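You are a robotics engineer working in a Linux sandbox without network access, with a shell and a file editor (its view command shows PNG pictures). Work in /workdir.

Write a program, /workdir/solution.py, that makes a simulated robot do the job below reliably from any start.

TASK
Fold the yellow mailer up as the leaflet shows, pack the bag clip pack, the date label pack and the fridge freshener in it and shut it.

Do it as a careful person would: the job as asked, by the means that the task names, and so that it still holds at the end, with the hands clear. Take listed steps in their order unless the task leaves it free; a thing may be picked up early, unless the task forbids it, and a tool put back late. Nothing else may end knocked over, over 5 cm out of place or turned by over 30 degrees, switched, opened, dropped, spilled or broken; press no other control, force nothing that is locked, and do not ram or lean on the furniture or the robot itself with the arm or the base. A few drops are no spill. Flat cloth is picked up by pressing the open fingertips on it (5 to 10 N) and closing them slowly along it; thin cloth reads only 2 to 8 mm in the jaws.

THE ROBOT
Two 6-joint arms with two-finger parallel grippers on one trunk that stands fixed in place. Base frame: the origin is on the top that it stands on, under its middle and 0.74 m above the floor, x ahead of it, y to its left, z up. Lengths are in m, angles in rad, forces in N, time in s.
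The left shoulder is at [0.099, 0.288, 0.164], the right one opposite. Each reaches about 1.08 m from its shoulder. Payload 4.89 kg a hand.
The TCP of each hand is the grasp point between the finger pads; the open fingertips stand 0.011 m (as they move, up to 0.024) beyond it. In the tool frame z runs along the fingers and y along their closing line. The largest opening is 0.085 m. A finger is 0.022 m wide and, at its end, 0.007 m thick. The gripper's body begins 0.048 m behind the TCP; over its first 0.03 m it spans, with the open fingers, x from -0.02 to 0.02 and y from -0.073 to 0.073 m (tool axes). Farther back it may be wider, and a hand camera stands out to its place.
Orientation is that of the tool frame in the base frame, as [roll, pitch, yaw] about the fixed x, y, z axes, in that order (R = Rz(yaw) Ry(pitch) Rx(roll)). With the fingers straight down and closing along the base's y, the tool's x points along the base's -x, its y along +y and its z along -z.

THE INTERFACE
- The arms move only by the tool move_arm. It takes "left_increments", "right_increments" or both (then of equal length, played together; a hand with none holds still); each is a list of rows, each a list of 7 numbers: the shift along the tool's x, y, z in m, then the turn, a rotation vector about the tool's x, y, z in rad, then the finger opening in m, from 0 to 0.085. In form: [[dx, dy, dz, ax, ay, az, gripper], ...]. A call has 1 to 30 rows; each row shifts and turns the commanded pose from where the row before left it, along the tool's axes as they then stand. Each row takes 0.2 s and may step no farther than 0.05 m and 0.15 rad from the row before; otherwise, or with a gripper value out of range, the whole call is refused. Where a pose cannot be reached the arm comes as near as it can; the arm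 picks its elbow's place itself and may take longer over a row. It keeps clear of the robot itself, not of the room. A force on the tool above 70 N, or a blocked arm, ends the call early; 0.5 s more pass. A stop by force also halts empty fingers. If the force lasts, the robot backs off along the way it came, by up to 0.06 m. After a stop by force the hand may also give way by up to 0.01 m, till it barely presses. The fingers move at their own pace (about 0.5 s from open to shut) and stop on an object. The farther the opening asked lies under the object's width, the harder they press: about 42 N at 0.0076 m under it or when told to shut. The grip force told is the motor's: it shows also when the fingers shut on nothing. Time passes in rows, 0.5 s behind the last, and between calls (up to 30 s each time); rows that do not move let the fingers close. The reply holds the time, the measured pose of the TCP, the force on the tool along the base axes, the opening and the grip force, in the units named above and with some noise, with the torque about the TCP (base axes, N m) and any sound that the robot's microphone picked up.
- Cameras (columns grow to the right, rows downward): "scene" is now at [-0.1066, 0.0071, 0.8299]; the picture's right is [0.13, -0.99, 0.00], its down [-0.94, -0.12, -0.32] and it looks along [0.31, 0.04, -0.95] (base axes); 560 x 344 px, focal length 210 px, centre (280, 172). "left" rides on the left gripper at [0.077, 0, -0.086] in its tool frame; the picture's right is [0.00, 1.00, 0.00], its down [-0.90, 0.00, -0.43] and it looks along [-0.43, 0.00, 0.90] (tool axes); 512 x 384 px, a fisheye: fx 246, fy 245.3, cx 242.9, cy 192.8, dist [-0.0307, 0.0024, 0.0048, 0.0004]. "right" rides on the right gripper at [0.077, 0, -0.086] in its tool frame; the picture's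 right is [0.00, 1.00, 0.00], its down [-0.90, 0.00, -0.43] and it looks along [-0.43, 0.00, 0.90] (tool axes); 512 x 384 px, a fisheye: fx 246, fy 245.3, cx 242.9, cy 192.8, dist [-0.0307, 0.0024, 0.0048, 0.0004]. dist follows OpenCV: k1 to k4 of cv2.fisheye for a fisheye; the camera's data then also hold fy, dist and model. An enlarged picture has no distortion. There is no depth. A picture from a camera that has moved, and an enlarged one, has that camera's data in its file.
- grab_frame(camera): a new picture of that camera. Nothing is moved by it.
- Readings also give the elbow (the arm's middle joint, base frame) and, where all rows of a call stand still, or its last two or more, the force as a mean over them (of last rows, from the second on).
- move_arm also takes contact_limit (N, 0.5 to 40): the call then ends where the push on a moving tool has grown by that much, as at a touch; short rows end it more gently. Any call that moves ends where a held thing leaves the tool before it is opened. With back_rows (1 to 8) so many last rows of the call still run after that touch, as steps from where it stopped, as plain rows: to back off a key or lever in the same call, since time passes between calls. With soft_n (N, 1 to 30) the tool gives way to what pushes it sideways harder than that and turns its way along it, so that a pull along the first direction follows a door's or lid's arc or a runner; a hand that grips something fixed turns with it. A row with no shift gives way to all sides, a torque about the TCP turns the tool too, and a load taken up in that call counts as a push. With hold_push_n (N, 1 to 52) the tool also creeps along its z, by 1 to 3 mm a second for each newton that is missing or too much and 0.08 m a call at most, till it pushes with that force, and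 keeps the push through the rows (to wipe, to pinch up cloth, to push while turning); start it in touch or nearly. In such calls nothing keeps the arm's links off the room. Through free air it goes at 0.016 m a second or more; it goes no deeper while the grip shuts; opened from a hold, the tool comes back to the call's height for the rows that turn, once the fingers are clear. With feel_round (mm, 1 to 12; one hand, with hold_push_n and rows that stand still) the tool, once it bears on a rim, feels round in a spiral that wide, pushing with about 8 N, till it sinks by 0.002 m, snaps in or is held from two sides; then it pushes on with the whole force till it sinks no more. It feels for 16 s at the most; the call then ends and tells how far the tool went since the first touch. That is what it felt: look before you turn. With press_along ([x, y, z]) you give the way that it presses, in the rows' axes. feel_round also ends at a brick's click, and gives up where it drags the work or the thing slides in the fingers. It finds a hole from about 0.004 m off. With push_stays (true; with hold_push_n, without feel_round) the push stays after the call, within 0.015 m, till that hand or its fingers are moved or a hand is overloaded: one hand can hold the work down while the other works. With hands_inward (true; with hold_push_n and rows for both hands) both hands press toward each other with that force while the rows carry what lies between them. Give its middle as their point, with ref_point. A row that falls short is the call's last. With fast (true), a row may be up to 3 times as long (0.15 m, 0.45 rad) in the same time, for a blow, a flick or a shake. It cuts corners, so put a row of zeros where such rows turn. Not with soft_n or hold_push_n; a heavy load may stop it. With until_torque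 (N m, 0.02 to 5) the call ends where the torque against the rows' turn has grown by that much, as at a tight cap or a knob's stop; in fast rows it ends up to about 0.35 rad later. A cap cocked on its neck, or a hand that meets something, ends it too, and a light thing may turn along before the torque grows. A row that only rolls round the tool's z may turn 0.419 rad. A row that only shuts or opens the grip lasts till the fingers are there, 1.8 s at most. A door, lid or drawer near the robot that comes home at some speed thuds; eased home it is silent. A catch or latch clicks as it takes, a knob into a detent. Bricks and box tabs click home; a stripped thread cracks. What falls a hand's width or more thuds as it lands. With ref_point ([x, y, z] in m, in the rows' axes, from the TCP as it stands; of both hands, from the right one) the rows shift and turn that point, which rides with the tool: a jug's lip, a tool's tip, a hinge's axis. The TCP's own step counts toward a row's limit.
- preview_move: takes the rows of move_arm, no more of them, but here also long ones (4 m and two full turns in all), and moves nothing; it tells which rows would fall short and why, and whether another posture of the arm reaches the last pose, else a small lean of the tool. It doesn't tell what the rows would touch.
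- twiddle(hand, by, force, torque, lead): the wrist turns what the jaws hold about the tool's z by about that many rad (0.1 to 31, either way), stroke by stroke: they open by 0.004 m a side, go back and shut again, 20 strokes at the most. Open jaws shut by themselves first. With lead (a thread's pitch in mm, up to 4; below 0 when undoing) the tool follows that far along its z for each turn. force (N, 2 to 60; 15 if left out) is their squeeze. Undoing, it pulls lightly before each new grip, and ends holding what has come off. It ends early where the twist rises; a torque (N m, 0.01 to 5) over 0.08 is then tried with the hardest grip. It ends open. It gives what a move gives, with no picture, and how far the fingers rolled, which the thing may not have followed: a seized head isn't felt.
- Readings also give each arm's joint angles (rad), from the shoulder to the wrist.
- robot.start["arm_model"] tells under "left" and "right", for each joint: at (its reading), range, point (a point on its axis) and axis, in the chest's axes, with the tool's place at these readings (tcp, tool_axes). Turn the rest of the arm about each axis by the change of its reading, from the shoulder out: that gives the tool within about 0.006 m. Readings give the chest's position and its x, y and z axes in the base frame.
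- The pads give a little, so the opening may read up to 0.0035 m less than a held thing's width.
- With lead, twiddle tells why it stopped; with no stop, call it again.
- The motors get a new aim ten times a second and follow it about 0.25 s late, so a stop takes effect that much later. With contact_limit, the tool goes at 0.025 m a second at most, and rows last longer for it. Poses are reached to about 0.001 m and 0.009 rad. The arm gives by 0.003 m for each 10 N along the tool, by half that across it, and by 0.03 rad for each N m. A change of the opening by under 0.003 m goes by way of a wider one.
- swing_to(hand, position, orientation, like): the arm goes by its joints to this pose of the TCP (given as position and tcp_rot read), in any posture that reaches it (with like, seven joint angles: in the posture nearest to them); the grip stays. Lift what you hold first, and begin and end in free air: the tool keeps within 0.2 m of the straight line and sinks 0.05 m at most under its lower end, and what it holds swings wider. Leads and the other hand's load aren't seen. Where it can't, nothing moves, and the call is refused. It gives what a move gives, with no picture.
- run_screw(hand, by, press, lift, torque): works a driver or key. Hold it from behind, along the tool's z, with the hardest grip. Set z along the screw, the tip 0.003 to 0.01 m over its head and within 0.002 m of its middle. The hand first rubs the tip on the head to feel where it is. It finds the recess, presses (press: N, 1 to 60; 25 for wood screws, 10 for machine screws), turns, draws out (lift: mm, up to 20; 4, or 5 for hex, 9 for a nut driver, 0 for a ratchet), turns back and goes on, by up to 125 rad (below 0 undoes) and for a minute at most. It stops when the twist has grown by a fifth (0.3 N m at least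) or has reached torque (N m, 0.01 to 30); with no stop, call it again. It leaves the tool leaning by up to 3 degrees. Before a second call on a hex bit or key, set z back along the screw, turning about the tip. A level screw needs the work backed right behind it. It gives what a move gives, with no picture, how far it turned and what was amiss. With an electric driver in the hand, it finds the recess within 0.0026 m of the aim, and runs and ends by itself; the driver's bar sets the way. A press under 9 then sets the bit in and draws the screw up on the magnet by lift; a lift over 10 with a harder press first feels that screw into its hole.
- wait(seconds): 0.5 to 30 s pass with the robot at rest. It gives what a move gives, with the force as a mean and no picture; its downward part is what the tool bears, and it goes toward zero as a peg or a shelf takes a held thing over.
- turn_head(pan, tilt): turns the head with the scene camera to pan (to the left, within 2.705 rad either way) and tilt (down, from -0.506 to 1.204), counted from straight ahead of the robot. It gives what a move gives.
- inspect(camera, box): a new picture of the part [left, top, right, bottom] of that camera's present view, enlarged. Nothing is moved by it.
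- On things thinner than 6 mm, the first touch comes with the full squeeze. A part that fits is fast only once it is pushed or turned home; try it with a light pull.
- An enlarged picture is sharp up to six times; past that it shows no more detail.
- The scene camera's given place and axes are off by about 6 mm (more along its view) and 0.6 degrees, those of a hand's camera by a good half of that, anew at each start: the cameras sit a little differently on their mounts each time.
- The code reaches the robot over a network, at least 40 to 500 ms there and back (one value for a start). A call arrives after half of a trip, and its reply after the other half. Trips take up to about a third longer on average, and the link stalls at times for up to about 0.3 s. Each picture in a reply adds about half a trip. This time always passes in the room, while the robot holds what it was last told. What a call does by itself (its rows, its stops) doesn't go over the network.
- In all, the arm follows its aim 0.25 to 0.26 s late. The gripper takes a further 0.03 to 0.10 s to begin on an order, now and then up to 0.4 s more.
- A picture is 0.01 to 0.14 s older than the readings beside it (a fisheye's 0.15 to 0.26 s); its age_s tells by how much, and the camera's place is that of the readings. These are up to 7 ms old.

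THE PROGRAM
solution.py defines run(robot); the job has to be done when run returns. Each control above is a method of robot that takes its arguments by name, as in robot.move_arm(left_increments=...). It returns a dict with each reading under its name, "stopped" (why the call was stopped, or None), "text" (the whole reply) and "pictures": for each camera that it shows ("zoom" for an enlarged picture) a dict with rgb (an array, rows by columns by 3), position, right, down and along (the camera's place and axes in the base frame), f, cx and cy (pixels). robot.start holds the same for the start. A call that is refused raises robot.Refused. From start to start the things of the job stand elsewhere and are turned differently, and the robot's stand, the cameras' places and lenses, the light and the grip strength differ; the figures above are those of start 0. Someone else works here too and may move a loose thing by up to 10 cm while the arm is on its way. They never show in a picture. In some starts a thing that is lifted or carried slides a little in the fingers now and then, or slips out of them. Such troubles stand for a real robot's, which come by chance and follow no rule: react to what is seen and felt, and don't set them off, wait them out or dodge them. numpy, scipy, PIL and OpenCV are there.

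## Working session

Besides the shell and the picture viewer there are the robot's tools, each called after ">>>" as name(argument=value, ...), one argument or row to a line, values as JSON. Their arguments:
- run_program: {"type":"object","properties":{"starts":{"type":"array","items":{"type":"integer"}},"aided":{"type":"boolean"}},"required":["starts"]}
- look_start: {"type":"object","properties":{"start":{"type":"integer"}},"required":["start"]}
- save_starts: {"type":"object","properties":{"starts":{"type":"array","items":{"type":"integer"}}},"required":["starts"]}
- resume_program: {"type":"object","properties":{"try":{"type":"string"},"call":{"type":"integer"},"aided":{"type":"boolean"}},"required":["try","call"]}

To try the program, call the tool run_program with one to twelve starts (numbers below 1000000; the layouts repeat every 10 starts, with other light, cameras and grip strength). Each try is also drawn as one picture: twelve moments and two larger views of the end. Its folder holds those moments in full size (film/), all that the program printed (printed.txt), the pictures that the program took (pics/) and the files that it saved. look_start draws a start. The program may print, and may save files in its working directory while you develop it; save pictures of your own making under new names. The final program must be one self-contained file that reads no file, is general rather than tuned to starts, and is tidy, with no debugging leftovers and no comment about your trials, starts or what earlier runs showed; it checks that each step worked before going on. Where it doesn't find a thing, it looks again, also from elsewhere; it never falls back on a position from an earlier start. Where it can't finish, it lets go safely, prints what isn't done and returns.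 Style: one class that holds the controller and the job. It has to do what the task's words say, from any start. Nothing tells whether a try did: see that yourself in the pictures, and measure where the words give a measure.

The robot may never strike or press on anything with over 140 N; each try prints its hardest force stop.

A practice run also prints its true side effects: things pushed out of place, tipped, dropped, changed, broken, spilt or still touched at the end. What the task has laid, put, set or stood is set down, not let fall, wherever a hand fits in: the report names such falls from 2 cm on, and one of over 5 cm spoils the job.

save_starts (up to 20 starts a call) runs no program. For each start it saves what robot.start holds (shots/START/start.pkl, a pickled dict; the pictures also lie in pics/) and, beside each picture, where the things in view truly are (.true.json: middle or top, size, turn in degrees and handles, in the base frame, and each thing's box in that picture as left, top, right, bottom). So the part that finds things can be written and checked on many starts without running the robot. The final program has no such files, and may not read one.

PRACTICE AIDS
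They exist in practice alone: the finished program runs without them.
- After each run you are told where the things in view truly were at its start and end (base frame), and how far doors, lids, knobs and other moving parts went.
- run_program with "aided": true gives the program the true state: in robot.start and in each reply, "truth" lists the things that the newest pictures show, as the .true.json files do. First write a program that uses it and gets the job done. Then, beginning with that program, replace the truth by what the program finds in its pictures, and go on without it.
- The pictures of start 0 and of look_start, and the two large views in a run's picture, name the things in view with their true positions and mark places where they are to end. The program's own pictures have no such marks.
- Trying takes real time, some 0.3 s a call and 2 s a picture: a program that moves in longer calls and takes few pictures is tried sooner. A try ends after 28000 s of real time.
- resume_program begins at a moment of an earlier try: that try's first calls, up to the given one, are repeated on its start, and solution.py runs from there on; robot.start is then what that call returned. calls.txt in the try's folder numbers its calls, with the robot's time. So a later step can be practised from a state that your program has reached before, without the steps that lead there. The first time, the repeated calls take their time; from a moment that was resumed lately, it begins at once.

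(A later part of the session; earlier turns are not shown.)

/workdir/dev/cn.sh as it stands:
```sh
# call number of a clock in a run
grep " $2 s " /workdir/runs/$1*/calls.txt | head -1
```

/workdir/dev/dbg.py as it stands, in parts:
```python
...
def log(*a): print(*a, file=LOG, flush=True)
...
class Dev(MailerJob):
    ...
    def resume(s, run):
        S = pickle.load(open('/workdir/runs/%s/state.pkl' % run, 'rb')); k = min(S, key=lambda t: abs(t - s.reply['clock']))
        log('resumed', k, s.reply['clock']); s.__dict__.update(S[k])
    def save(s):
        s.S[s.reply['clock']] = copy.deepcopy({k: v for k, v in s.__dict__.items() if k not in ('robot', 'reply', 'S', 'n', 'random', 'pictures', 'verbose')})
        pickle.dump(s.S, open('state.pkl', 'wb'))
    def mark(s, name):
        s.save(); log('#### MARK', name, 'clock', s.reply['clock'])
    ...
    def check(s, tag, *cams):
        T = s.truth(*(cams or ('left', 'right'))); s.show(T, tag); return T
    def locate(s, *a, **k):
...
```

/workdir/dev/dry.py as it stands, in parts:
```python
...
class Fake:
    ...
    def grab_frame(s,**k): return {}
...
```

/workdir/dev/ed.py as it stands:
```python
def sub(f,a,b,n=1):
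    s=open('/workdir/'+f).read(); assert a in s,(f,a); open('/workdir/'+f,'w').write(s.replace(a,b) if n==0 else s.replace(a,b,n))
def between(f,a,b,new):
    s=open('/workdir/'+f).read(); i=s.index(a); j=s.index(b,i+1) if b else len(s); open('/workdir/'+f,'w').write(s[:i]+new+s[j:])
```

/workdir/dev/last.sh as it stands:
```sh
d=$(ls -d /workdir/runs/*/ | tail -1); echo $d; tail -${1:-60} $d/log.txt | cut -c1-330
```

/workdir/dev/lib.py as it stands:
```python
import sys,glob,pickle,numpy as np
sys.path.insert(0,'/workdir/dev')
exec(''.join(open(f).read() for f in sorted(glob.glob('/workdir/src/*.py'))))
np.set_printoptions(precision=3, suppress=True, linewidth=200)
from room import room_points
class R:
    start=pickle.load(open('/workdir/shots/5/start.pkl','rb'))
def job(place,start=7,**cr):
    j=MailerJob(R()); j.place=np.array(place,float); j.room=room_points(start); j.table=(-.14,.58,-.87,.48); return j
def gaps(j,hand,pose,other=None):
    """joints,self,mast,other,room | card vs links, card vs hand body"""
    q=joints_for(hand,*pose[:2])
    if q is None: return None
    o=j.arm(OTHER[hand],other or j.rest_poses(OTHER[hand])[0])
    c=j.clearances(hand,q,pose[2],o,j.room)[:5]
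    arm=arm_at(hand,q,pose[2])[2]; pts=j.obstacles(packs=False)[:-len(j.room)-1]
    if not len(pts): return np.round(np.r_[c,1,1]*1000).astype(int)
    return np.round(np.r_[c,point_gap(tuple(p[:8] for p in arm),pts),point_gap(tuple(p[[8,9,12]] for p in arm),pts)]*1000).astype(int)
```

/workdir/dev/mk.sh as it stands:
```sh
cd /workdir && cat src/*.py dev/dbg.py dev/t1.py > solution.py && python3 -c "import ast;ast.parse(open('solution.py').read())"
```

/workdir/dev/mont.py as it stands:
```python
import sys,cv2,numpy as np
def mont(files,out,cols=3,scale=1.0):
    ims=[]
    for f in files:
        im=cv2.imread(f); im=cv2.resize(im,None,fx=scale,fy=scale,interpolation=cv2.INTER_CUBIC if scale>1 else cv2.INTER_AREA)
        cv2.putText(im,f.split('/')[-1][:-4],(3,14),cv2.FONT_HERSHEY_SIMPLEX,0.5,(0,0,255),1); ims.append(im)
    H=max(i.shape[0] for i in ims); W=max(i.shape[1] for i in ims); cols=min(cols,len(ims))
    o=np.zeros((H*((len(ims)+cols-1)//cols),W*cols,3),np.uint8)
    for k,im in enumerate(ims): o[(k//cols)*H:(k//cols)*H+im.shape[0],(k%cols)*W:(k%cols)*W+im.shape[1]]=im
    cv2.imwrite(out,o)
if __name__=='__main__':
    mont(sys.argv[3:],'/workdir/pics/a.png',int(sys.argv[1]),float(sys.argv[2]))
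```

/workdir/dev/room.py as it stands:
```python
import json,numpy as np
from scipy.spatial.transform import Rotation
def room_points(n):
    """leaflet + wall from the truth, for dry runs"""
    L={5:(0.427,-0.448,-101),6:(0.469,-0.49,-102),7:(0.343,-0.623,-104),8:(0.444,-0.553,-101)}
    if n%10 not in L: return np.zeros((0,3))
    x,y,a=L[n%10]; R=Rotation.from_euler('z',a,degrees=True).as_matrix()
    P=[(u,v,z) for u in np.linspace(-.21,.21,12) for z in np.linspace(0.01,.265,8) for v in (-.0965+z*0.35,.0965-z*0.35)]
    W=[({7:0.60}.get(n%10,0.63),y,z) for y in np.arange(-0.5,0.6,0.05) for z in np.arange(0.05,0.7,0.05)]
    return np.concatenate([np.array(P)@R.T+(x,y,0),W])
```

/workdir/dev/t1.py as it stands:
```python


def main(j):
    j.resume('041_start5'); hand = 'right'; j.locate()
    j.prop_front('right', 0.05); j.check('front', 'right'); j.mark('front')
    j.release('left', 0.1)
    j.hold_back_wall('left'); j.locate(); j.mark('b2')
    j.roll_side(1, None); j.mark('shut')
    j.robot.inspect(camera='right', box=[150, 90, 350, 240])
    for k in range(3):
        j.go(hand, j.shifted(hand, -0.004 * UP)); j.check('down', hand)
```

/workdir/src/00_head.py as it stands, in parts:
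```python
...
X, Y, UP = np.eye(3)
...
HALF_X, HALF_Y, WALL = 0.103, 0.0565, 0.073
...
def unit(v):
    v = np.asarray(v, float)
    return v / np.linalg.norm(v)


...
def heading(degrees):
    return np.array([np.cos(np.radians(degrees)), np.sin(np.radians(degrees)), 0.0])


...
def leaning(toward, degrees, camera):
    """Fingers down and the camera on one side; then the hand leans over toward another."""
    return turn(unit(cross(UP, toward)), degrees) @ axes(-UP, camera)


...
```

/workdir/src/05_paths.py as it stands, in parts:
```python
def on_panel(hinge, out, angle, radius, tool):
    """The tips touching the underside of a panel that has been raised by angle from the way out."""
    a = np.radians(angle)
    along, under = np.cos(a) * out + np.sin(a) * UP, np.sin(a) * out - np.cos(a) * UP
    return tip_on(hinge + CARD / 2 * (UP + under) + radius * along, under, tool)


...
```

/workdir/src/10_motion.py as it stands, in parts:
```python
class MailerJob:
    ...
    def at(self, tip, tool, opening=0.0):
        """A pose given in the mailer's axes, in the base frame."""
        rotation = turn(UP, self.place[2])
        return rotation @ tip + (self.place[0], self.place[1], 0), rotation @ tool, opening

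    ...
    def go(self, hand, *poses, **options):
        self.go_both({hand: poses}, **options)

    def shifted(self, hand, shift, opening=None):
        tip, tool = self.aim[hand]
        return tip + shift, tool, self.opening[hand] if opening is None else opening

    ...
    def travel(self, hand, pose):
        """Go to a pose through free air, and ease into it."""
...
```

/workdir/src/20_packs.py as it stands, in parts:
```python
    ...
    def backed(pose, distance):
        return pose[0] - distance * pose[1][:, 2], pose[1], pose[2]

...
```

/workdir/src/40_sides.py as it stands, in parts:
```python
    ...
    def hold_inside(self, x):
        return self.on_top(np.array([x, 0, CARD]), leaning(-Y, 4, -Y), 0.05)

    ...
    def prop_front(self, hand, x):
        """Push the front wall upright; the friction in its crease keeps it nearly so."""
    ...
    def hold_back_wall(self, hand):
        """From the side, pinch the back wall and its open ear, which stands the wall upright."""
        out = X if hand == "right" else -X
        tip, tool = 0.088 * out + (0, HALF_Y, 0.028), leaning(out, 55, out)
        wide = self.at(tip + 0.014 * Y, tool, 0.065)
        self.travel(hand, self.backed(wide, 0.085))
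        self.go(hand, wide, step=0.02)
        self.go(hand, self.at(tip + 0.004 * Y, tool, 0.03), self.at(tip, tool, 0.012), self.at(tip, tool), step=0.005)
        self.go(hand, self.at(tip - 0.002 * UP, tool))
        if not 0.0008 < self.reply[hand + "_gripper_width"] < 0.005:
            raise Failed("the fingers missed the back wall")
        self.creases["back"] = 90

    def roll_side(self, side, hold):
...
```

>>> resume_program(
  try="041_start5",
  call=180,
  aided=true,
)

```text
start 5: the program ran to its end; ended at 377 s after 4 calls; force stops 0; side effects: kit box is still touched; picture: runs/049_start5/film.png
truly, at the start (base frame, m): yellow mailer middle [0.193, -0.019, 0.002], turned -72.0 degrees; bag clip pack middle [0.088, 0.272, 0.009], turned -177.0 degrees; yellow mailer inside top [0.197, -0.018, 0.003], turned -72.0 degrees; date label pack middle [0.251, 0.233, 0.008], turned -133.0 degrees; fridge freshener middle [0.109, -0.266, 0.009], turned -61.0 degrees; yellow mailer right lid wing middle [0.405, -0.077, 0.002], turned to 0.0 degrees (shut 90.0, open 0.0); yellow mailer tuck flap middle [0.453, 0.063, 0.002], turned to -0.0 degrees (shut 90.0, open 0.0); yellow mailer lid middle [0.369, 0.037, 0.002], turned to -0.0 degrees (shut 90.0, open 0.0); yellow mailer right back ear middle [0.318, -0.111, 0.002], turned to 0.0 degrees (shut 90.0, open 0.0); yellow mailer back wall middle [0.282, 0.009, 0.002], turned to -0.0 degrees (shut 90.0, open 0.0); yellow mailer left lid wing middle [0.333, 0.15, 0.002], turned to 0.0 degrees (shut 90.0, open 0.0); yellow mailer right wall top middle [0.248, -0.19, 0.002], turned to 0.0 degrees (shut 90.0, open 0.0); yellow mailer right outer wall middle [0.236, -0.152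, 0.002], turned to -0.0 degrees (shut 90.0, open 0.0); yellow mailer right inner wall middle [0.26, -0.228, 0.002], turned to 0.0 degrees (shut 90.0, open 0.0); mailer leaflet middle [0.427, -0.448, 0.133], turned -101.0 degrees; yellow mailer left back ear middle [0.243, 0.128, 0.002], turned to 0.0 degrees (shut 90.0, open 0.0)
truly, at the end (base frame, m): yellow mailer middle [0.275, 0.149, 0.002], turned -89.0 degrees; bag clip pack middle [-0.035, 0.237, 0.009], turned -176.0 degrees; yellow mailer inside top [0.279, 0.149, 0.003], turned -89.0 degrees; date label pack middle [-0.015, -0.114, 0.008], turned -135.0 degrees; fridge freshener middle [0.109, -0.266, 0.009], turned -61.0 degrees; yellow mailer front wall middle [0.209, 0.148, 0.037], turned to 74.8 degrees (shut 90.0, open 0.0); yellow mailer left outer wall middle [0.272, 0.289, 0.002], turned to 0.5 degrees (shut 90.0, open 0.0); yellow mailer back wall middle [0.348, 0.151, 0.034], turned to 63.9 degrees (shut 90.0, open 0.0); yellow mailer left front ear middle [0.201, 0.272, 0.034], turned to -13.6 degrees (shut 90.0, open 0.0); yellow mailer left back ear middle [0.347, 0.276, 0.032], turned to -7.3 degrees (shut 90.0, open 0.0); yellow mailer right front ear middle [0.236, 0.042, 0.042], turned to 75.8 degrees (shut 90.0, open 0.0); yellow mailer left wall top middle [0.271, 0.329, 0.002], turned to 0.0 degrees (shut 90.0, open 0.0); yellow mailer lid middle [0.374, 0.151, 0.121], turned to 15.2 degrees (shut 90.0, open 0.0); yellow mailer left inner wall middle [0.27, 0.368, 0.003], turned to -0.0 degrees (shut 90.0, open 0.0); yellow mailer right back ear middle [0.328, 0.044, 0.044], turned to 74.7 degrees (shut 90.0, open 0.0); yellow mailer right outer wall middle [0.278, 0.016, 0.023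], turned to 36.1 degrees (shut 90.0, open 0.0)
truly, parts that move: yellow mailer right lid wing turns from 90 (shut) to 0 (open) degrees: 0 at the start, 0 to 44.4 on the way, 44.4 at the end; yellow mailer tuck flap turns from 90 (shut) to 0 (open) degrees: -0 at the start, -0 to -0 on the way, -0 at the end; yellow mailer lid turns from 90 (shut) to 0 (open) degrees: -0 at the start, -0 to 15.2 on the way, 15.2 at the end; yellow mailer right back ear turns from 90 (shut) to 0 (open) degrees: 0 at the start, 0 to 74.7 on the way, 74.7 at the end; yellow mailer back wall turns from 90 (shut) to 0 (open) degrees: -0 at the start, -0 to 63.9 on the way, 63.9 at the end; yellow mailer left lid wing turns from 90 (shut) to 0 (open) degrees: 0 at the start, 0 to 0.1 on the way, 0.1 at the end; yellow mailer right wall top turns from 90 (shut) to 0 (open) degrees: 0 at the start, 0 to 1.2 on the way, 1.2 at the end; yellow mailer right outer wall turns from 90 (shut) to 0 (open) degrees: -0 at the start, -0 to 36.1 on the way, 36.1 at the end
FAIL Failed('a move was stopped: out of reach')
```

```bash
cd /workdir && sh dev/last.sh 60
```

```text
/workdir/runs/049_start5/
resumed 372.3 372.3
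  TRUTH locate M[0. 0. 2.]/-89.0/t0 front=75 back=64 Lfe=-14 Lbe=-7 Rwin=44 Rinn=18 lid=15
376.6 travel r [  49 -112   82] e [-1.   2.6  9.8] F [0 0 0] w0.2 H[-2  0 22]  , approached as far as the arm can: row 7 (row 7: the arm would meet the robot's body; short by 0.005 m and 0.0 rad)
right joints allow a turn about the tool's z of: [1.745, -4.363]
chest position: [-0.0001, -0.0001, 0.1
FAIL Failed('a move was stopped: out of reach') [('main', 1227), ('prop_front', 1092), ('travel', 538), ('go', 410), ('go_both', 407)]
```

```bash
cd /workdir && python3 - <<'E'
import sys; sys.path.insert(0,'dev')
from ed import *
between('src/40_sides.py','    def prop_front','        self.travel(hand, self.backed(path[0], 0.03))','''    def prop_front(self, hand):
        """Push the front wall upright; the friction in its crease keeps it nearly so."""
        out = X if hand == "right" else -X
        tool = leaning(unit(0.6 * out - Y), 25, out)
        path = [self.at(on_panel(0.06 * out - HALF_Y * Y, -Y, angle, 0.06, tool), tool) for angle in np.linspace(58, 93, 6)]
''')
E
sed -i "s/j.prop_front('right', 0.05)/j.prop_front('right')/" dev/t1.py; sh dev/mk.sh; cd dev;  cat > f7.py <<'E'
from lib import *
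j=job((.275,.145,-90)); j.creases.update(front=82,back=70,lid=17,flap=2)
out=X
for cam in (X,-X,Y,-Y):
  tool = leaning(unit(0.6 * out - Y), 25, cam)
  path = [j.at(on_panel(0.06 * out - HALF_Y * Y, -Y, angle, 0.06, tool), tool) for angle in np.linspace(58, 93, 6)]
  print(cam,[gaps(j,'right',p,j.hold_inside(-.055)) for p in (j.backed(path[0],.04),path[-1])])
E
python3 f7.py
```

```text
[1. 0. 0.] [array([106,  54,  28,  93, 324, 181,  99]), array([114,  54,  53,  45, 309, 137,  57])]
[-1. -0. -0.] [array([ 49,  54,  28,  62, 324, 181,  99]), array([ 66,  56,  53,  43, 309, 137,  57])]
[0. 1. 0.] [array([107,  54,  25,  83, 327, 182, 102]), array([113,  55,  51,  43, 309, 137,  52])]
[-0. -1. -0.] [array([107,  54,  23,  83, 327, 182, 102]), array([113,  55,  35,  43, 309, 137,  52])]
```

>>> resume_program(
  try="041_start5",
  call=180,
  aided=true,
)

```text
start 5: the program ran to its end; ended at 403 s after 13 calls; force stops 0; side effects: kit box back is still touched; kit box left dust is still touched; kit box left back ear is still touched; picture: runs/050_start5/film.png
truly, at the start (base frame, m): yellow mailer middle [0.193, -0.019, 0.002], turned -72.0 degrees; bag clip pack middle [0.088, 0.272, 0.009], turned -177.0 degrees; yellow mailer inside top [0.197, -0.018, 0.003], turned -72.0 degrees; date label pack middle [0.251, 0.233, 0.008], turned -133.0 degrees; fridge freshener middle [0.109, -0.266, 0.009], turned -61.0 degrees; yellow mailer right lid wing middle [0.405, -0.077, 0.002], turned to 0.0 degrees (shut 90.0, open 0.0); yellow mailer tuck flap middle [0.453, 0.063, 0.002], turned to -0.0 degrees (shut 90.0, open 0.0); yellow mailer lid middle [0.369, 0.037, 0.002], turned to -0.0 degrees (shut 90.0, open 0.0); yellow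 mailer right back ear middle [0.318, -0.111, 0.002], turned to 0.0 degrees (shut 90.0, open 0.0); yellow mailer back wall middle [0.282, 0.009, 0.002], turned to -0.0 degrees (shut 90.0, open 0.0); yellow mailer left lid wing middle [0.333, 0.15, 0.002], turned to 0.0 degrees (shut 90.0, open 0.0); yellow mailer right wall top middle [0.248, -0.19, 0.002], turned to 0.0 degrees (shut 90.0, open 0.0); yellow mailer right outer wall middle [0.236, -0.152, 0.002], turned to -0.0 degrees (shut 90.0, open 0.0); yellow mailer right inner wall middle [0.26, -0.228, 0.002], turned to 0.0 degrees (shut 90.0, open 0.0); mailer leaflet middle [0.427, -0.448, 0.133], turned -101.0 degrees; yellow mailer left back ear middle [0.243, 0.128, 0.002], turned to 0.0 degrees (shut 90.0, open 0.0)
truly, at the end (base frame, m): yellow mailer middle [0.277, 0.142, 0.002], turned -83.0 degrees; bag clip pack middle [-0.035, 0.237, 0.009], turned -176.0 degrees; yellow mailer inside top [0.281, 0.142, 0.003], turned -83.0 degrees; date label pack middle [-0.015, -0.114, 0.008], turned -135.0 degrees; fridge freshener middle [0.109, -0.266, 0.009], turned -61.0 degrees; yellow mailer left back ear middle [0.324, 0.274, 0.036], turned to 2.0 degrees (shut 90.0, open 0.0); yellow mailer left outer wall middle [0.26, 0.281, 0.002], turned to 0.2 degrees (shut 90.0, open 0.0); yellow mailer left lid wing middle [0.343, 0.269, 0.127], turned to -11.9 degrees (shut 90.0, open 0.0); yellow mailer back wall middle [0.34, 0.15, 0.038], turned to 79.1 degrees (shut 90.0, open 0.0); yellow mailer left wall top middle [0.255, 0.32, 0.002], turned to 0.0 degrees (shut 90.0, open 0.0); yellow mailer front wall middle [0.215, 0.134, 0.037], turned to 80.7 degrees (shut 90.0, open 0.0); yellow mailer right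 front ear middle [0.252, 0.032, 0.04], turned to 75.7 degrees (shut 90.0, open 0.0); yellow mailer left front ear middle [0.195, 0.257, 0.035], turned to -13.6 degrees (shut 90.0, open 0.0); yellow mailer lid middle [0.351, 0.151, 0.128], turned to 6.5 degrees (shut 90.0, open 0.0); yellow mailer left inner wall middle [0.251, 0.359, 0.002], turned to -0.0 degrees (shut 90.0, open 0.0); yellow mailer right outer wall middle [0.294, 0.007, 0.019], turned to 28.0 degrees (shut 90.0, open 0.0)
truly, parts that move: yellow mailer right lid wing turns from 90 (shut) to 0 (open) degrees: 0 at the start, 0 to 44.4 on the way, 44.4 at the end; yellow mailer tuck flap turns from 90 (shut) to 0 (open) degrees: -0 at the start, -0 to 1 on the way, 1 at the end; yellow mailer lid turns from 90 (shut) to 0 (open) degrees: -0 at the start, -0 to 15.2 on the way, 6.5 at the end; yellow mailer right back ear turns from 90 (shut) to 0 (open) degrees: 0 at the start, 0 to 74.7 on the way, 74.7 at the end; yellow mailer back wall turns from 90 (shut) to 0 (open) degrees: -0 at the start, -0 to 79.5 on the way, 79.1 at the end; yellow mailer left lid wing turns from 90 (shut) to 0 (open) degrees: 0 at the start, -12.5 to 0.1 on the way, -11.9 at the end; yellow mailer right wall top turns from 90 (shut) to 0 (open) degrees: 0 at the start, 0 to 1.2 on the way, 1.1 at the end; yellow mailer right outer wall turns from 90 (shut) to 0 (open) degrees: -0 at the start, -0 to 36.1 on the way, 28 at the end
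FAIL Failed('the fingers missed the back wall')
```

```bash
cd /workdir && sh dev/last.sh 60
```

```text
/workdir/runs/050_start5/
resumed 372.3 372.3
  TRUTH locate M[0. 0. 2.]/-89.0/t0 front=75 back=64 Lfe=-14 Lbe=-7 Rwin=44 Rinn=18 lid=15
378.4 travel r [  71 -106   75] e [-1.7  1.2  0.2] F [ 0  0 -1] w0.0 H[-2  1 22] 
380.8 prop_front r [ 57 -62  59] e [ 1.9  0.1 -0.7] F [ 1 -3 -3] w0.0 H[-3  2 22] 
382.1 prop_front r [  74 -110   82] e [-0.9  0.8 -2. ] F [0 0 0] w0.0 H[-3  2 22] 
  TRUTH front M[0. 1. 2.]/-89.0/t0 front=81 back=64 Lfe=-14 Lbe=-7 Rfe=76 lid=15 Rout=27
#### MARK front clock 382.1
383.8 release l [-55  -2   0] e [-1.3 -1.4 -0.7] F [0 0 1] w57.8  
385.3 release l [-55  -4 103] e [-0.4 -2.2  3. ] F [1 0 0] w58.2  
392.4 travel l [-157   74   74] e [ 1.   3.1 -2.7] F [0 1 0] w64.8  
394.2 hold_back_wall l [-91  71  29] e [-2.7  0.7  0.6] F [1 0 0] w64.8  
401.3 hold_back_wall l [-85  55  29] e [ 3.3 -1.6  1.3] F [-1 -1  6] w8.0/8N  
402.4 hold_back_wall l [-85  55  29] e [ 3.3 -1.6  2.9] F [-1 -3 12] w8.0/9N  
FAIL Failed('the fingers missed the back wall') [('main', 1230), ('hold_back_wall', 1108)]
```

```bash
cd /workdir && ls runs/050_start5/film runs/050_start5/pics | head -40; grep -h "pinch" runs/041_start5/log.txt | cut -c1-150; python3 -c "
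from PIL import Image
im=Image.open('runs/050_start5/film.png'); print(im.size); im.crop((0,600,1280,1000)).save('pics/a.png')"
```

```text
runs/050_start5/film:
00_370s.png
01_370s.png
02_374s.png
03_374s.png
04_374s.png
05_374s.png
06_394s.png
07_394s.png
08_394s.png
09_394s.png
10_403s.png
11_403s.png

runs/050_start5/pics:
220_left.json
220_left.png
221_right.json
221_right.png
222_scene.json
222_scene.png
226_right.json
226_right.png
280.8 pinch l [ 50 -56  46] e [0.4 0.4 0.7] F [ 0 -1  0] w40  
282.4 pinch l [ 51 -54  49] e [1.1 2.5 4.1] F [ 0  4 14] w3  
287.6 unpinch l [ 49 -58  49] e [-0.7 -1.3  3.7] F [0 0 0] w35  
289.1 unpinch l [ 48 -59 109] e [-1.  -1.4 -4.8] F [ 0 -1  0] w35  
(1280, 1000)
```

View /workdir/pics/a.png

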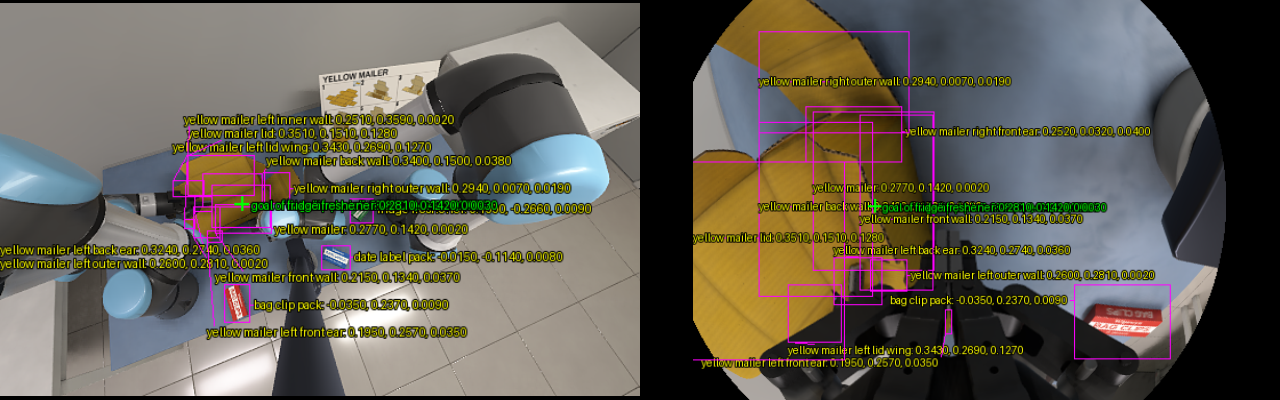

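```bash
cd /workdir && tail -4 runs/050_start5/calls.txt; cat > dev/t1.py <<'E'


def main(j):
    j.resume('050_start5'); j.locate()
    log(j.reply['text'][:900])
    j.travel('right', j.at(np.array([-0.02, -0.06, 0.14]), leaning(unit(X - Y), 30, -Y)))
    j.robot.grab_frame(camera='right')
    j.go('left', j.shifted('left', 0.003 * UP)); j.check('up', 'left')
    j.go('left', j.backed(j.shifted('left', 0), 0.01)); j.check('back', 'left')
    j.go('left', j.backed(j.shifted('left', 0), 0.01)); j.check('back', 'left')
E
sh dev/mk.sh
```

```text
190 392.4 s move_arm
191 394.2 s move_arm
192 401.3 s move_arm
193 402.4 s move_arm
```

>>> resume_program(
  try="050_start5",
  call=193,
  aided=true,
)

```text
start 5: the program ran to its end; ended at 414 s after 11 calls; force stops 0; side effects: kit box back is still touched; kit box left dust is still touched; kit box left back ear is still touched; picture: runs/051_start5/film.png
truly, at the start (base frame, m): yellow mailer middle [0.193, -0.019, 0.002], turned -72.0 degrees; bag clip pack middle [0.088, 0.272, 0.009], turned -177.0 degrees; yellow mailer inside top [0.197, -0.018, 0.003], turned -72.0 degrees; date label pack middle [0.251, 0.233, 0.008], turned -133.0 degrees; fridge freshener middle [0.109, -0.266, 0.009], turned -61.0 degrees; yellow mailer right lid wing middle [0.405, -0.077, 0.002], turned to 0.0 degrees (shut 90.0, open 0.0); yellow mailer tuck flap middle [0.453, 0.063, 0.002], turned to -0.0 degrees (shut 90.0, open 0.0); yellow mailer lid middle [0.369, 0.037, 0.002], turned to -0.0 degrees (shut 90.0, open 0.0); yellow mailer right back ear middle [0.318, -0.111, 0.002], turned to 0.0 degrees (shut 90.0, open 0.0); yellow mailer back wall middle [0.282, 0.009, 0.002], turned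 to -0.0 degrees (shut 90.0, open 0.0); yellow mailer left lid wing middle [0.333, 0.15, 0.002], turned to 0.0 degrees (shut 90.0, open 0.0); yellow mailer right wall top middle [0.248, -0.19, 0.002], turned to 0.0 degrees (shut 90.0, open 0.0); yellow mailer right outer wall middle [0.236, -0.152, 0.002], turned to -0.0 degrees (shut 90.0, open 0.0); yellow mailer right inner wall middle [0.26, -0.228, 0.002], turned to 0.0 degrees (shut 90.0, open 0.0); mailer leaflet middle [0.427, -0.448, 0.133], turned -101.0 degrees; yellow mailer left back ear middle [0.243, 0.128, 0.002], turned to 0.0 degrees (shut 90.0, open 0.0)
truly, at the end (base frame, m): yellow mailer middle [0.266, 0.167, 0.009], turned -93.0 degrees; bag clip pack middle [-0.035, 0.237, 0.009], turned -176.0 degrees; yellow mailer inside top [0.269, 0.167, 0.011], turned -93.0 degrees; date label pack middle [-0.015, -0.114, 0.008], turned -135.0 degrees; fridge freshener middle [0.109, -0.266, 0.009], turned -61.0 degrees; yellow mailer left back ear middle [0.328, 0.29, 0.048], turned to 5.3 degrees (shut 90.0, open 0.0); yellow mailer left outer wall middle [0.272, 0.307, 0.007], turned to 1.0 degrees (shut 90.0, open 0.0); yellow mailer left lid wing middle [0.338, 0.285, 0.14], turned to -13.0 degrees (shut 90.0, open 0.0); yellow mailer left wall top middle [0.273, 0.346, 0.007], turned to 0.0 degrees (shut 90.0, open 0.0); yellow mailer back wall middle [0.325, 0.165, 0.051], turned to 79.8 degrees (shut 90.0, open 0.0); yellow mailer lid middle [0.327, 0.167, 0.143], turned to 5.1 degrees (shut 90.0, open 0.0); yellow mailer front wall middle [0.2, 0.17, 0.039], turned to 80.6 degrees (shut 90.0, open 0.0); yellow mailer left front ear middle [0.2, 0.295, 0.034], turned to -13.7 degrees (shut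 90.0, open 0.0); yellow mailer right lid wing middle [0.303, 0.056, 0.144], turned to 44.3 degrees (shut 90.0, open 0.0); yellow mailer left inner wall middle [0.275, 0.386, 0.007], turned to -0.0 degrees (shut 90.0, open 0.0); yellow mailer tuck flap middle [0.326, 0.168, 0.23], turned to 1.0 degrees (shut 90.0, open 0.0)
truly, parts that move: yellow mailer right lid wing turns from 90 (shut) to 0 (open) degrees: 0 at the start, 0 to 44.4 on the way, 44.3 at the end; yellow mailer tuck flap turns from 90 (shut) to 0 (open) degrees: -0 at the start, -0 to 1 on the way, 1 at the end; yellow mailer lid turns from 90 (shut) to 0 (open) degrees: -0 at the start, -0 to 15.2 on the way, 5.1 at the end; yellow mailer right back ear turns from 90 (shut) to 0 (open) degrees: 0 at the start, 0 to 74.7 on the way, 74.7 at the end; yellow mailer back wall turns from 90 (shut) to 0 (open) degrees: -0 at the start, -0 to 81.3 on the way, 79.8 at the end; yellow mailer left lid wing turns from 90 (shut) to 0 (open) degrees: 0 at the start, -13 to 0.1 on the way, -13 at the end; yellow mailer right wall top turns from 90 (shut) to 0 (open) degrees: 0 at the start, 0 to 1.2 on the way, 1.1 at the end; yellow mailer right outer wall turns from 90 (shut) to 0 (open) degrees: -0 at the start, -0 to 36.1 on the way, 28 at the end
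```

```bash
cd /workdir && sh dev/last.sh 60; ls runs/051*/pics; python3 dev/mont.py 2 1.2 $(ls runs/051*/pics/*left.png | head -1) $(ls runs/051*/pics/*right.png | tail -1)
```

```text
/workdir/runs/051_start5/
resumed 402.4 402.4
  TRUTH locate M[7. 2. 2.]/-83.0/t0 Lbe=2 Lwin=-12 back=79 front=81 Rfe=76 Lfe=-14 lid=6 Rout=28
clock: 402.4
left_position: [0.328, 0.2546, 0.0425]
left_tcp_rot: [-3.134, 0.96, 1.597]
left_wrist_force: [-3.0, 0.1, 11.1]
left_moment: [-0.08, 0.21, -0.04]
left_gripper_width: 0.0081
left_grip_force: 9.1
left_joint angles: [-0.649, -0.091, 0.0, 2.717, 1.925, 0.85, -2.473]
left_elbow: [0.0347, 0.3905, 0.5862]
right_position: [0.1574, 0.0684, 0.1034]
right_tcp_rot: [-2.761, 0.218, -1.513]
right_wrist_force: [0.4, 0.1, -0.2]
right_moment: [-0.03, 0.0, -0.01]
right_gripper_width: 0.0
right_grip_force: 19.1
right_joint angles: [1.232, 0.147, 0.0, 2.279, 2.773, 1.838, -0.401]
right_elbow: [0.0748, -0.3572, 0.5857]
left joints allow a turn about the tool's z of: [0.524, -5.411]
chest position: [0.0, -0.0001, 0.1641]
chest axes: [[1.0, 0.0, 0.0001], [0.0, 1.0, 0.0001], [-0.0001, -0.0001, 1.0]]
head pan, tilt: [-0.358, 1.201]
stops so far: 1, the hardest at 70 N
408.2 travel r [-19 -63 141] e [ 0.8 -2.6  1.5] F [-1  0  0] w0.0 H[ 0 -3 11] 
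409.8 main l [-86  62  29] e [ 3.2 -1.8 -0.3] F [ 0 -1  0] w7.4/7N  
  TRUTH up M[-1. -1.  2.]/-85.0/t0 Lbe=2 Lwin=-13 back=81 front=81 Lfe=-14 lid=6 Rfe=76
411.6 main l [-94  64  34] e [ 0.1  0.9 -0.2] F [ 0  0 -1] w6.4/6N  
  TRUTH back M[-15.  -5.   5.]/-89.0/t3 Lbe=4 Lwin=-13 back=81 front=81 Lfe=-14 lid=5 Rwin=44
413.3 main l [-102   65   40] e [0.4 0.2 0.4] F [-1 -1 -1] w5.8/5N  
  TRUTH back M[-26.  -8.   9.]/-93.0/t6 Lbe=5 Lwin=-13 back=80 lid=5 front=81 Lfe=-14 Rwin=44
235_left.json
235_left.png
236_right.json
236_right.png
237_scene.json
237_scene.png
239_right.json
239_right.png
241_left.json
241_left.png
243_left.json
243_left.png
245_left.json
245_left.png
```

View /workdir/pics/a.png

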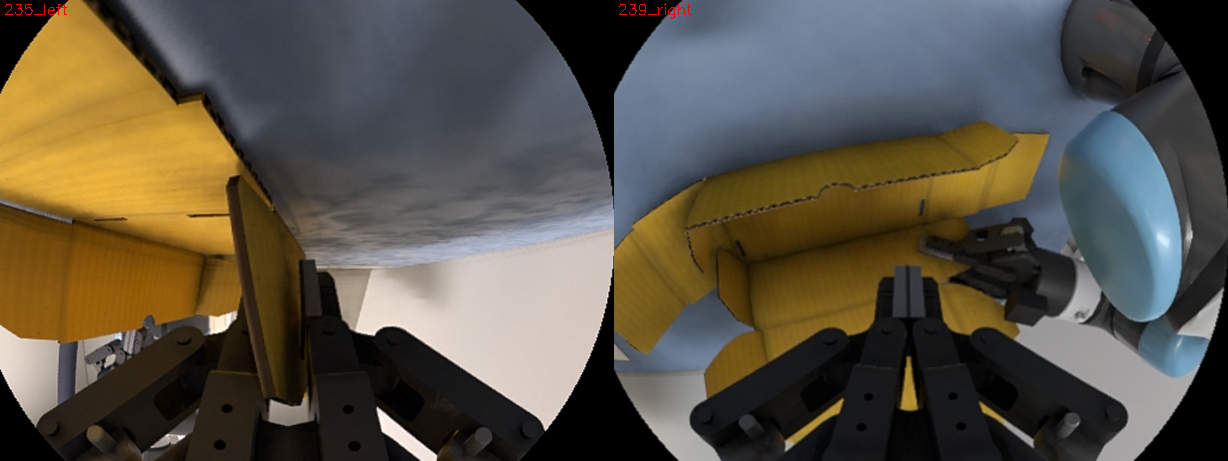

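```bash
cd /workdir && cat > dev/t1.py <<'E'


def main(j):
    j.resume('050_start5')
    j.go('left', j.shifted('left', 0.003 * UP)); j.check('up', 'left')
    j.go('left', *[j.shifted('left', 0, 0.0)] * 8); j.check('wait', 'left')
    j.go('left', j.shifted('left', 0, 0.025)); j.check('open', 'left')
    j.go('left', j.shifted('left', 0, 0.0)); j.check('shut', 'left')
    j.go('left', j.shifted('left', 0, 0.025))
    j.go('left', j.backed(j.shifted('left', 0), 0.012))
    j.go('left', j.shifted('left', 0, 0.0)); j.check('shut', 'left')
    j.go('left', j.shifted('left', 0, 0.0015)); j.check('shut', 'left')
    j.go('left', j.shifted('left', 0, 0.0)); j.check('shut', 'left')
E
sh dev/mk.sh; cd dev; cat > f7.py <<'E'
from lib import *
for st in ((.275,.145),(.29,.12)):
  j=job((*st,-90)); j.creases.update(front=82,back=90,lid=15,flap=2)
  for k in ('outer','front ear','back ear'): j.creases[k,1]=90
  j.creases['top',1]=16; j.creases['inner',1]=124
  w=j.at(np.array([.088,0,.04]),leaning(-Y,18,-Y),.035)
  for lean in (65,72,80):
      tw=heading(180); t=leaning(tw,lean,-tw); print('  ',lean,gaps(j,'left',j.at(np.array([-.085,.058,.03]),t,.05),w),gaps(j,'left',j.backed(j.at(np.array([-.085,.07,.03]),t,.05),.085),w))
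E
python3 f7.py
```

```text
   65 [ 28  35 236  99 193  50   2] [ 58  35 262 110 180  49  74]
   72 [ 35  45 241 101 193  49   4] [ 63  44 267 113 180  50  86]
   80 [ 44  52 245 102 193  48   7] [ 71  58 270 116 180  51  91]
   65 [ 31  38 221 125 178  69   2] [ 58  49 247 132 165  64  74]
   72 [ 38  50 226 126 177  67   4] [ 63  56 253 134 167  65  86]
   80 [ 48  68 230 126 177  66   7] [ 71  68 257 136 166  65  91]
```

>>> resume_program(
  try="050_start5",
  call=193,
  aided=true,
)

```text
start 5: the program ran to its end; ended at 419 s after 16 calls; force stops 0; side effects: kit box back is still touched; kit box left dust is still touched; kit box left back ear is still touched; picture: runs/052_start5/film.png
truly, at the start (base frame, m): yellow mailer middle [0.193, -0.019, 0.002], turned -72.0 degrees; bag clip pack middle [0.088, 0.272, 0.009], turned -177.0 degrees; yellow mailer inside top [0.197, -0.018, 0.003], turned -72.0 degrees; date label pack middle [0.251, 0.233, 0.008], turned -133.0 degrees; fridge freshener middle [0.109, -0.266, 0.009], turned -61.0 degrees; yellow mailer right lid wing middle [0.405, -0.077, 0.002], turned to 0.0 degrees (shut 90.0, open 0.0); yellow mailer tuck flap middle [0.453, 0.063, 0.002], turned to -0.0 degrees (shut 90.0, open 0.0); yellow mailer lid middle [0.369, 0.037, 0.002], turned to -0.0 degrees (shut 90.0, open 0.0); yellow mailer right back ear middle [0.318, -0.111, 0.002], turned to 0.0 degrees (shut 90.0, open 0.0); yellow mailer back wall middle [0.282, 0.009, 0.002], turned to -0.0 degrees (shut 90.0, open 0.0); yellow mailer left lid wing middle [0.333, 0.15, 0.002], turned to 0.0 degrees (shut 90.0, open 0.0); yellow mailer right wall top middle [0.248, -0.19, 0.002], turned to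 0.0 degrees (shut 90.0, open 0.0); yellow mailer right outer wall middle [0.236, -0.152, 0.002], turned to -0.0 degrees (shut 90.0, open 0.0); yellow mailer right inner wall middle [0.26, -0.228, 0.002], turned to 0.0 degrees (shut 90.0, open 0.0); mailer leaflet middle [0.427, -0.448, 0.133], turned -101.0 degrees; yellow mailer left back ear middle [0.243, 0.128, 0.002], turned to 0.0 degrees (shut 90.0, open 0.0)
truly, at the end (base frame, m): yellow mailer middle [0.269, 0.15, 0.002], turned -91.0 degrees; bag clip pack middle [-0.035, 0.237, 0.009], turned -176.0 degrees; yellow mailer inside top [0.273, 0.15, 0.003], turned -91.0 degrees; date label pack middle [-0.015, -0.114, 0.008], turned -135.0 degrees; fridge freshener middle [0.109, -0.266, 0.009], turned -61.0 degrees; yellow mailer left back ear middle [0.327, 0.274, 0.037], turned to 3.0 degrees (shut 90.0, open 0.0); yellow mailer left outer wall middle [0.272, 0.29, 0.002], turned to 0.1 degrees (shut 90.0, open 0.0); yellow mailer left lid wing middle [0.33, 0.267, 0.129], turned to -12.6 degrees (shut 90.0, open 0.0); yellow mailer right front ear middle [0.228, 0.045, 0.04], turned to 75.6 degrees (shut 90.0, open 0.0); yellow mailer left wall top middle [0.273, 0.33, 0.002], turned to 0.0 degrees (shut 90.0, open 0.0); yellow mailer back wall middle [0.326, 0.149, 0.038], turned to 89.1 degrees (shut 90.0, open 0.0); yellow mailer front wall middle [0.206, 0.152, 0.037], turned to 80.1 degrees (shut 90.0, open 0.0); yellow mailer left front ear middle [0.203, 0.276, 0.035], turned to -13.7 degrees (shut 90.0, open 0.0); yellow mailer left inner wall middle [0.273, 0.369, 0.002], turned to -0.0 degrees (shut 90.0, open 0.0); yellow mailer lid middle [0.322, 0.149, 0.129], turned to 5.7 degrees (shut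 90.0, open 0.0); yellow mailer right lid wing middle [0.3, 0.038, 0.127], turned to 43.9 degrees (shut 90.0, open 0.0)
truly, parts that move: yellow mailer right lid wing turns from 90 (shut) to 0 (open) degrees: 0 at the start, 0 to 43.9 on the way, 43.9 at the end; yellow mailer tuck flap turns from 90 (shut) to 0 (open) degrees: -0 at the start, -0 to -0 on the way, -0 at the end; yellow mailer lid turns from 90 (shut) to 0 (open) degrees: -0 at the start, -0 to 11.9 on the way, 5.7 at the end; yellow mailer right back ear turns from 90 (shut) to 0 (open) degrees: 0 at the start, 0 to 0 on the way, 0 at the end; yellow mailer back wall turns from 90 (shut) to 0 (open) degrees: -0 at the start, -0 to 89.1 on the way, 89.1 at the end; yellow mailer left lid wing turns from 90 (shut) to 0 (open) degrees: 0 at the start, -17.5 to 0 on the way, -12.6 at the end; yellow mailer right wall top turns from 90 (shut) to 0 (open) degrees: 0 at the start, 0 to 0 on the way, 0 at the end; yellow mailer right outer wall turns from 90 (shut) to 0 (open) degrees: -0 at the start, -0 to 28.1 on the way, 27 at the end
```

```bash
cd /workdir && sh dev/last.sh 60
```

```text
/workdir/runs/052_start5/
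resumed 402.4 402.4
403.4 main l [-85  55  29] e [ 3.4 -1.8 -0.3] F [0 0 2] w7.3/8N  
  TRUTH up M[6. 1. 2.]/-84.0/t0 Lbe=2 Lwin=-13 back=81 front=81 Rfe=76 Lfe=-14 lid=6 Rout=28
406.5 main l [-85  55  29] e [ 3.3 -1.6 -0.2] F [ 0 -1  2] w7.3/7N  
  TRUTH wait M[6. 1. 2.]/-84.0/t0 Lbe=2 Lwin=-13 back=81 front=81 Rfe=76 Lfe=-14 lid=6 Rout=28
408.3 main l [-85  55  29] e [ 3.3 -1.6 -0.3] F [0 0 1] w24.9  
  TRUTH open M[ 6. -2.  2.]/-85.0/t0 Lwin=-2 back=73 front=81 Rfe=76 Lfe=-14 lid=12 Rout=28
410.1 main l [-85  55  29] e [-0.  -0.3  0.8] F [-1 -1  3] w3.0/20N  
  TRUTH shut M[ 1. -3.  3.]/-90.0/t1 Lbe=2 Lwin=-18 Rfe=76 back=89 front=80 Lfe=-14 Rout=24
412.2 main l [-85  55  29] e [-0.1 -0.1  0.7] F [0 0 1] w24.9  
413.3 main l [-95  55  36] e [ 0.   0.  -0.6] F [ 1  0 -1] w24.9  
414.6 main l [-95  55  36] e [-0.4  0.   0.7] F [1 0 1] w3.3/20N  
  TRUTH shut M[-2. -7.  2.]/-91.0/t0 Lbe=3 Lwin=-13 Rfe=76 back=89 front=80 Lfe=-14 lid=6 Rwin=44
416.3 main l [-95  55  36] e [-0.1  0.1  0. ] F [-1  0  4] w3.3/21N  
  TRUTH shut M[-1. -6.  2.]/-91.0/t0 Lbe=3 Lwin=-13 Rfe=76 back=89 front=80 Lfe=-14 lid=6 Rwin=44
417.9 main l [-95  55  36] e [-0.1  0.   0. ] F [0 0 2] w3.3/21N  
  TRUTH shut M[-1. -6.  2.]/-91.0/t0 Lbe=3 Lwin=-13 Rfe=76 back=89 front=80 Lfe=-14 lid=6 Rwin=44
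```

```bash
cd /workdir
python3 - <<'E'
import sys; sys.path.insert(0,'dev')
from ed import *
sub('src/40_sides.py','tip, tool = 0.088 * out','tip, tool = 0.091 * out')
between('src/40_sides.py','        self.go(hand, self.at(tip + 0.004 * Y','        if not 0.0008','''        self.go(hand, self.at(tip, tool, 0.04))
        self.go(hand, self.at(tip, tool))
        self.go(hand, self.at(tip - 0.002 * UP, tool))
''')
E
cat > dev/t1.py <<'E'


def main(j):
    j.resume('050_start5'); hand = 'right'; j.locate()
    j.hold_back_wall('left'); j.locate(); j.mark('b2')
    j.roll_side(1, None); j.mark('shut')
    j.robot.inspect(camera='right', box=[150, 90, 350, 240])
    for k in range(3):
        j.go(hand, j.shifted(hand, -0.004 * UP)); j.check('down', hand)
E
sh dev/mk.sh; sh dev/cn.sh 050 385.3
```

```text
189 385.3 s move_arm
```

>>> resume_program(
  try="050_start5",
  call=189,
  aided=true,
)

```text
start 5: the program ran to its end; ended at 433 s after 31 calls; force stops 0; side effects: kit box back is still touched; kit box right dust is still touched; kit box left dust is still touched; kit box left back ear is still touched; kit box right side is still touched; kit box right inner is still touched; picture: runs/053_start5/film.png
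truly, at the start (base frame, m): yellow mailer middle [0.193, -0.019, 0.002], turned -72.0 degrees; bag clip pack middle [0.088, 0.272, 0.009], turned -177.0 degrees; yellow mailer inside top [0.197, -0.018, 0.003], turned -72.0 degrees; date label pack middle [0.251, 0.233, 0.008], turned -133.0 degrees; fridge freshener middle [0.109, -0.266, 0.009], turned -61.0 degrees; yellow mailer right lid wing middle [0.405, -0.077, 0.002], turned to 0.0 degrees (shut 90.0, open 0.0); yellow mailer tuck flap middle [0.453, 0.063, 0.002], turned to -0.0 degrees (shut 90.0, open 0.0); yellow mailer lid middle [0.369, 0.037, 0.002], turned to -0.0 degrees (shut 90.0, open 0.0); yellow mailer right back ear middle [0.318, -0.111, 0.002], turned to 0.0 degrees (shut 90.0, open 0.0); yellow mailer back wall middle [0.282, 0.009, 0.002], turned to -0.0 degrees (shut 90.0, open 0.0); yellow mailer left lid wing middle [0.333, 0.15, 0.002], turned to 0.0 degrees (shut 90.0, open 0.0); yellow mailer right wall top middle [0.248, -0.19, 0.002], turned to 0.0 degrees (shut 90.0, open 0.0); yellow mailer right outer wall middle [0.236, -0.152, 0.002], turned to -0.0 degrees (shut 90.0, open 0.0); yellow mailer right inner wall middle [0.26, -0.228, 0.002], turned to 0.0 degrees (shut 90.0, open 0.0); mailer leaflet middle [0.427, -0.448, 0.133], turned -101.0 degrees; yellow mailer left back ear middle [0.243, 0.128, 0.002], turned to 0.0 degrees (shut 90.0, open 0.0)
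truly, at the end (base frame, m): yellow mailer middle [0.274, 0.148, 0.002], turned -89.0 degrees; bag clip pack middle [-0.035, 0.237, 0.009], turned -176.0 degrees; yellow mailer inside top [0.278, 0.148, 0.003], turned -89.0 degrees; date label pack middle [-0.015, -0.114, 0.008], turned -135.0 degrees; fridge freshener middle [0.109, -0.266, 0.009], turned -61.0 degrees; yellow mailer left back ear middle [0.329, 0.274, 0.037], turned to 3.2 degrees (shut 90.0, open 0.0); yellow mailer right inner wall middle [0.275, 0.052, 0.042], turned to 122.5 degrees (shut 90.0, open 0.0); yellow mailer right outer wall middle [0.275, 0.045, 0.038], turned to 90.4 degrees (shut 90.0, open 0.0); yellow mailer right wall top middle [0.275, 0.048, 0.077], turned to 54.7 degrees (shut 90.0, open 0.0); yellow mailer right front ear middle [0.236, 0.048, 0.041], turned to 90.0 degrees (shut 90.0, open 0.0); yellow mailer right back ear middle [0.309, 0.049, 0.038], turned to 89.9 degrees (shut 90.0, open 0.0); yellow mailer left outer wall middle [0.272, 0.288, 0.002], turned to 0.4 degrees (shut 90.0, open 0.0); yellow mailer right lid wing middle [0.302, 0.051, 0.125], turned to 78.3 degrees (shut 90.0, open 0.0); yellow mailer left lid wing middle [0.335, 0.266, 0.13], turned to -21.4 degrees (shut 90.0, open 0.0); yellow mailer left wall top middle [0.271, 0.328, 0.002], turned to 0.0 degrees (shut 90.0, open 0.0); yellow mailer back wall middle [0.332, 0.149, 0.038], turned to 86.7 degrees (shut 90.0, open 0.0)
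truly, parts that move: yellow mailer right lid wing turns from 90 (shut) to 0 (open) degrees: 0 at the start, 0 to 137.1 on the way, 78.3 at the end; yellow mailer tuck flap turns from 90 (shut) to 0 (open) degrees: -0 at the start, -0 to 1 on the way, 1 at the end; yellow mailer lid turns from 90 (shut) to 0 (open) degrees: -0 at the start, -0 to 15.2 on the way, 4.7 at the end; yellow mailer right back ear turns from 90 (shut) to 0 (open) degrees: 0 at the start, 0 to 90 on the way, 89.9 at the end; yellow mailer back wall turns from 90 (shut) to 0 (open) degrees: -0 at the start, -0 to 88.8 on the way, 86.7 at the end; yellow mailer left lid wing turns from 90 (shut) to 0 (open) degrees: 0 at the start, -21.4 to 0.1 on the way, -21.4 at the end; yellow mailer right wall top turns from 90 (shut) to 0 (open) degrees: 0 at the start, 0 to 54.7 on the way, 54.7 at the end; yellow mailer right outer wall turns from 90 (shut) to 0 (open) degrees: -0 at the start, -0 to 90.4 on the way, 90.4 at the end
```

```bash
cd /workdir && sh dev/last.sh 60
```

```text
/workdir/runs/053_start5/
resumed 385.3 385.3
  TRUTH locate M[0. 1. 2.]/-88.0/t0 Rfe=76 front=81 lid=15 Lfe=-14 back=64 Lbe=-7 Rout=27
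393.9 travel l [-159   74   75] e [ 1.9  3.5 -2.1] F [0 0 0] w64.8  
395.8 hold_back_wall l [-93  70  27] e [-2.3 -0.8 -0.5] F [-1  0  0] w64.8  
397.4 hold_back_wall l [-91  56  28] e [ 0.2 -0.5  0.2] F [-1  0  0] w40.1  
399.1 hold_back_wall l [-91  57  30] e [0.1 0.2 1.7] F [0 0 4] w3.8/21N  
400.2 hold_back_wall l [-91  57  30] e [-0.   0.3  3.7] F [ 1 -3 14] w3.8/20N  
  TRUTH locate M[-0. -5.  4.]/-91.0/t1 Lbe=4 Lwin=-17 Rfe=76 back=88 front=80 Lfe=-14 lid=5 Rout=23
#### MARK b2 clock 400.2
406.4 travel r [279 -12  67] e [ 2.3 -1.1  2.4] F [0 1 0] w65.5 H[ 0 -1 14] 
413.0 roll_side r [108   3  99] e [-0.2 -1.3 -1. ] F [ 5 -2  4] w69.6 H[-10   4   9] 
416.9 roll_side r [83  1 44] e [-2.  -0.1  1.2] F [ 0 -2  3] w43.6 H[-3  1  8] 
  TRUTH rolled M[-2.  1.  2.]/-91.0/t0 Lbe=4 Rinn=126 Rtop=8 Rout=90 Rfe=89 Rbe=90 Rwin=87 Lwin=-13 front=76
   (left-the-tool stop, going on)
420.2 roll_side r [88  0 41] e [-1.8 -0.3  4.1] F [-3 -3  8] w34.1  
420.2 roll_side r [88  0 41] e [-1.8 -0.3  4.1] F [-3 -3  8] w34.1  
  TRUTH rolled M[-1.  2.  2.]/-90.0/t0 Lbe=3 Rinn=127 Rtop=17 Rout=90 Rfe=90 Rbe=90 Rwin=92 Lwin=-16 front=76
422.1 roll_side r [91  0 40] e [-3.4 -0.1  7.7] F [-7 -1 14] w27.3/10N H[ 3 -2  0] 
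  TRUTH rolled M[-0.  2.  2.]/-90.0/t0 Lbe=3 Rinn=124 Rtop=29 Rout=90 Rfe=90 Rbe=90 Rwin=88 Lwin=-18 front=76
424.0 roll_side r [96  1 38] e [-4.1  1.1  8.1] F [-9 -1 14] w21.3/20N H[ 6 -3  1] 
  TRUTH rolled M[2. 2. 2.]/-89.0/t0 Lbe=3 Rinn=124 Rtop=40 Rout=90 Rfe=90 Rbe=90 Rwin=82 Lwin=-20 front=76
425.6 roll_side r [98  1 37] e [-2.6  1.1  7.3] F [-3 -1 14] w18.0/17N H[ 6 -1  0] 
  TRUTH shut M[2. 2. 2.]/-89.0/t0 Lbe=3 Rinn=123 Rtop=44 Rout=90 Rfe=90 Rbe=90 Rwin=81 Lwin=-20 front=77
#### MARK shut clock 425.6
428.5 main r [100   1  36] e [-0.2  1.2 10.1] F [ 0 -1 18] w13.0/22N H[5 1 0] 
  TRUTH down M[1. 3. 2.]/-89.0/t0 Lbe=3 Rinn=124 Rtop=51 Rout=90 Rfe=90 Rbe=90 Rwin=79 Lwin=-20 back=87
430.2 main r [100   1  36] e [-0.1  1.3 13.9] F [ 5 -3 30] w11.6/21N H[5 1 0] 
  TRUTH down M[1. 3. 2.]/-89.0/t0 Lbe=3 Rinn=123 Rtop=53 Rout=90 Rfe=90 Rbe=90 Rwin=79 Lwin=-20 back=87
431.9 main r [100   1  35] e [-0.1  1.4 16.7] F [ 6 -6 37] w10.6/18N H[ 4  1 -1] 
  TRUTH down M[1. 3. 2.]/-89.0/t0 Lbe=3 Rinn=123 Rout=90 Rtop=54 Rfe=90 Rbe=90 Rwin=78 Lwin=-21 back=87
```

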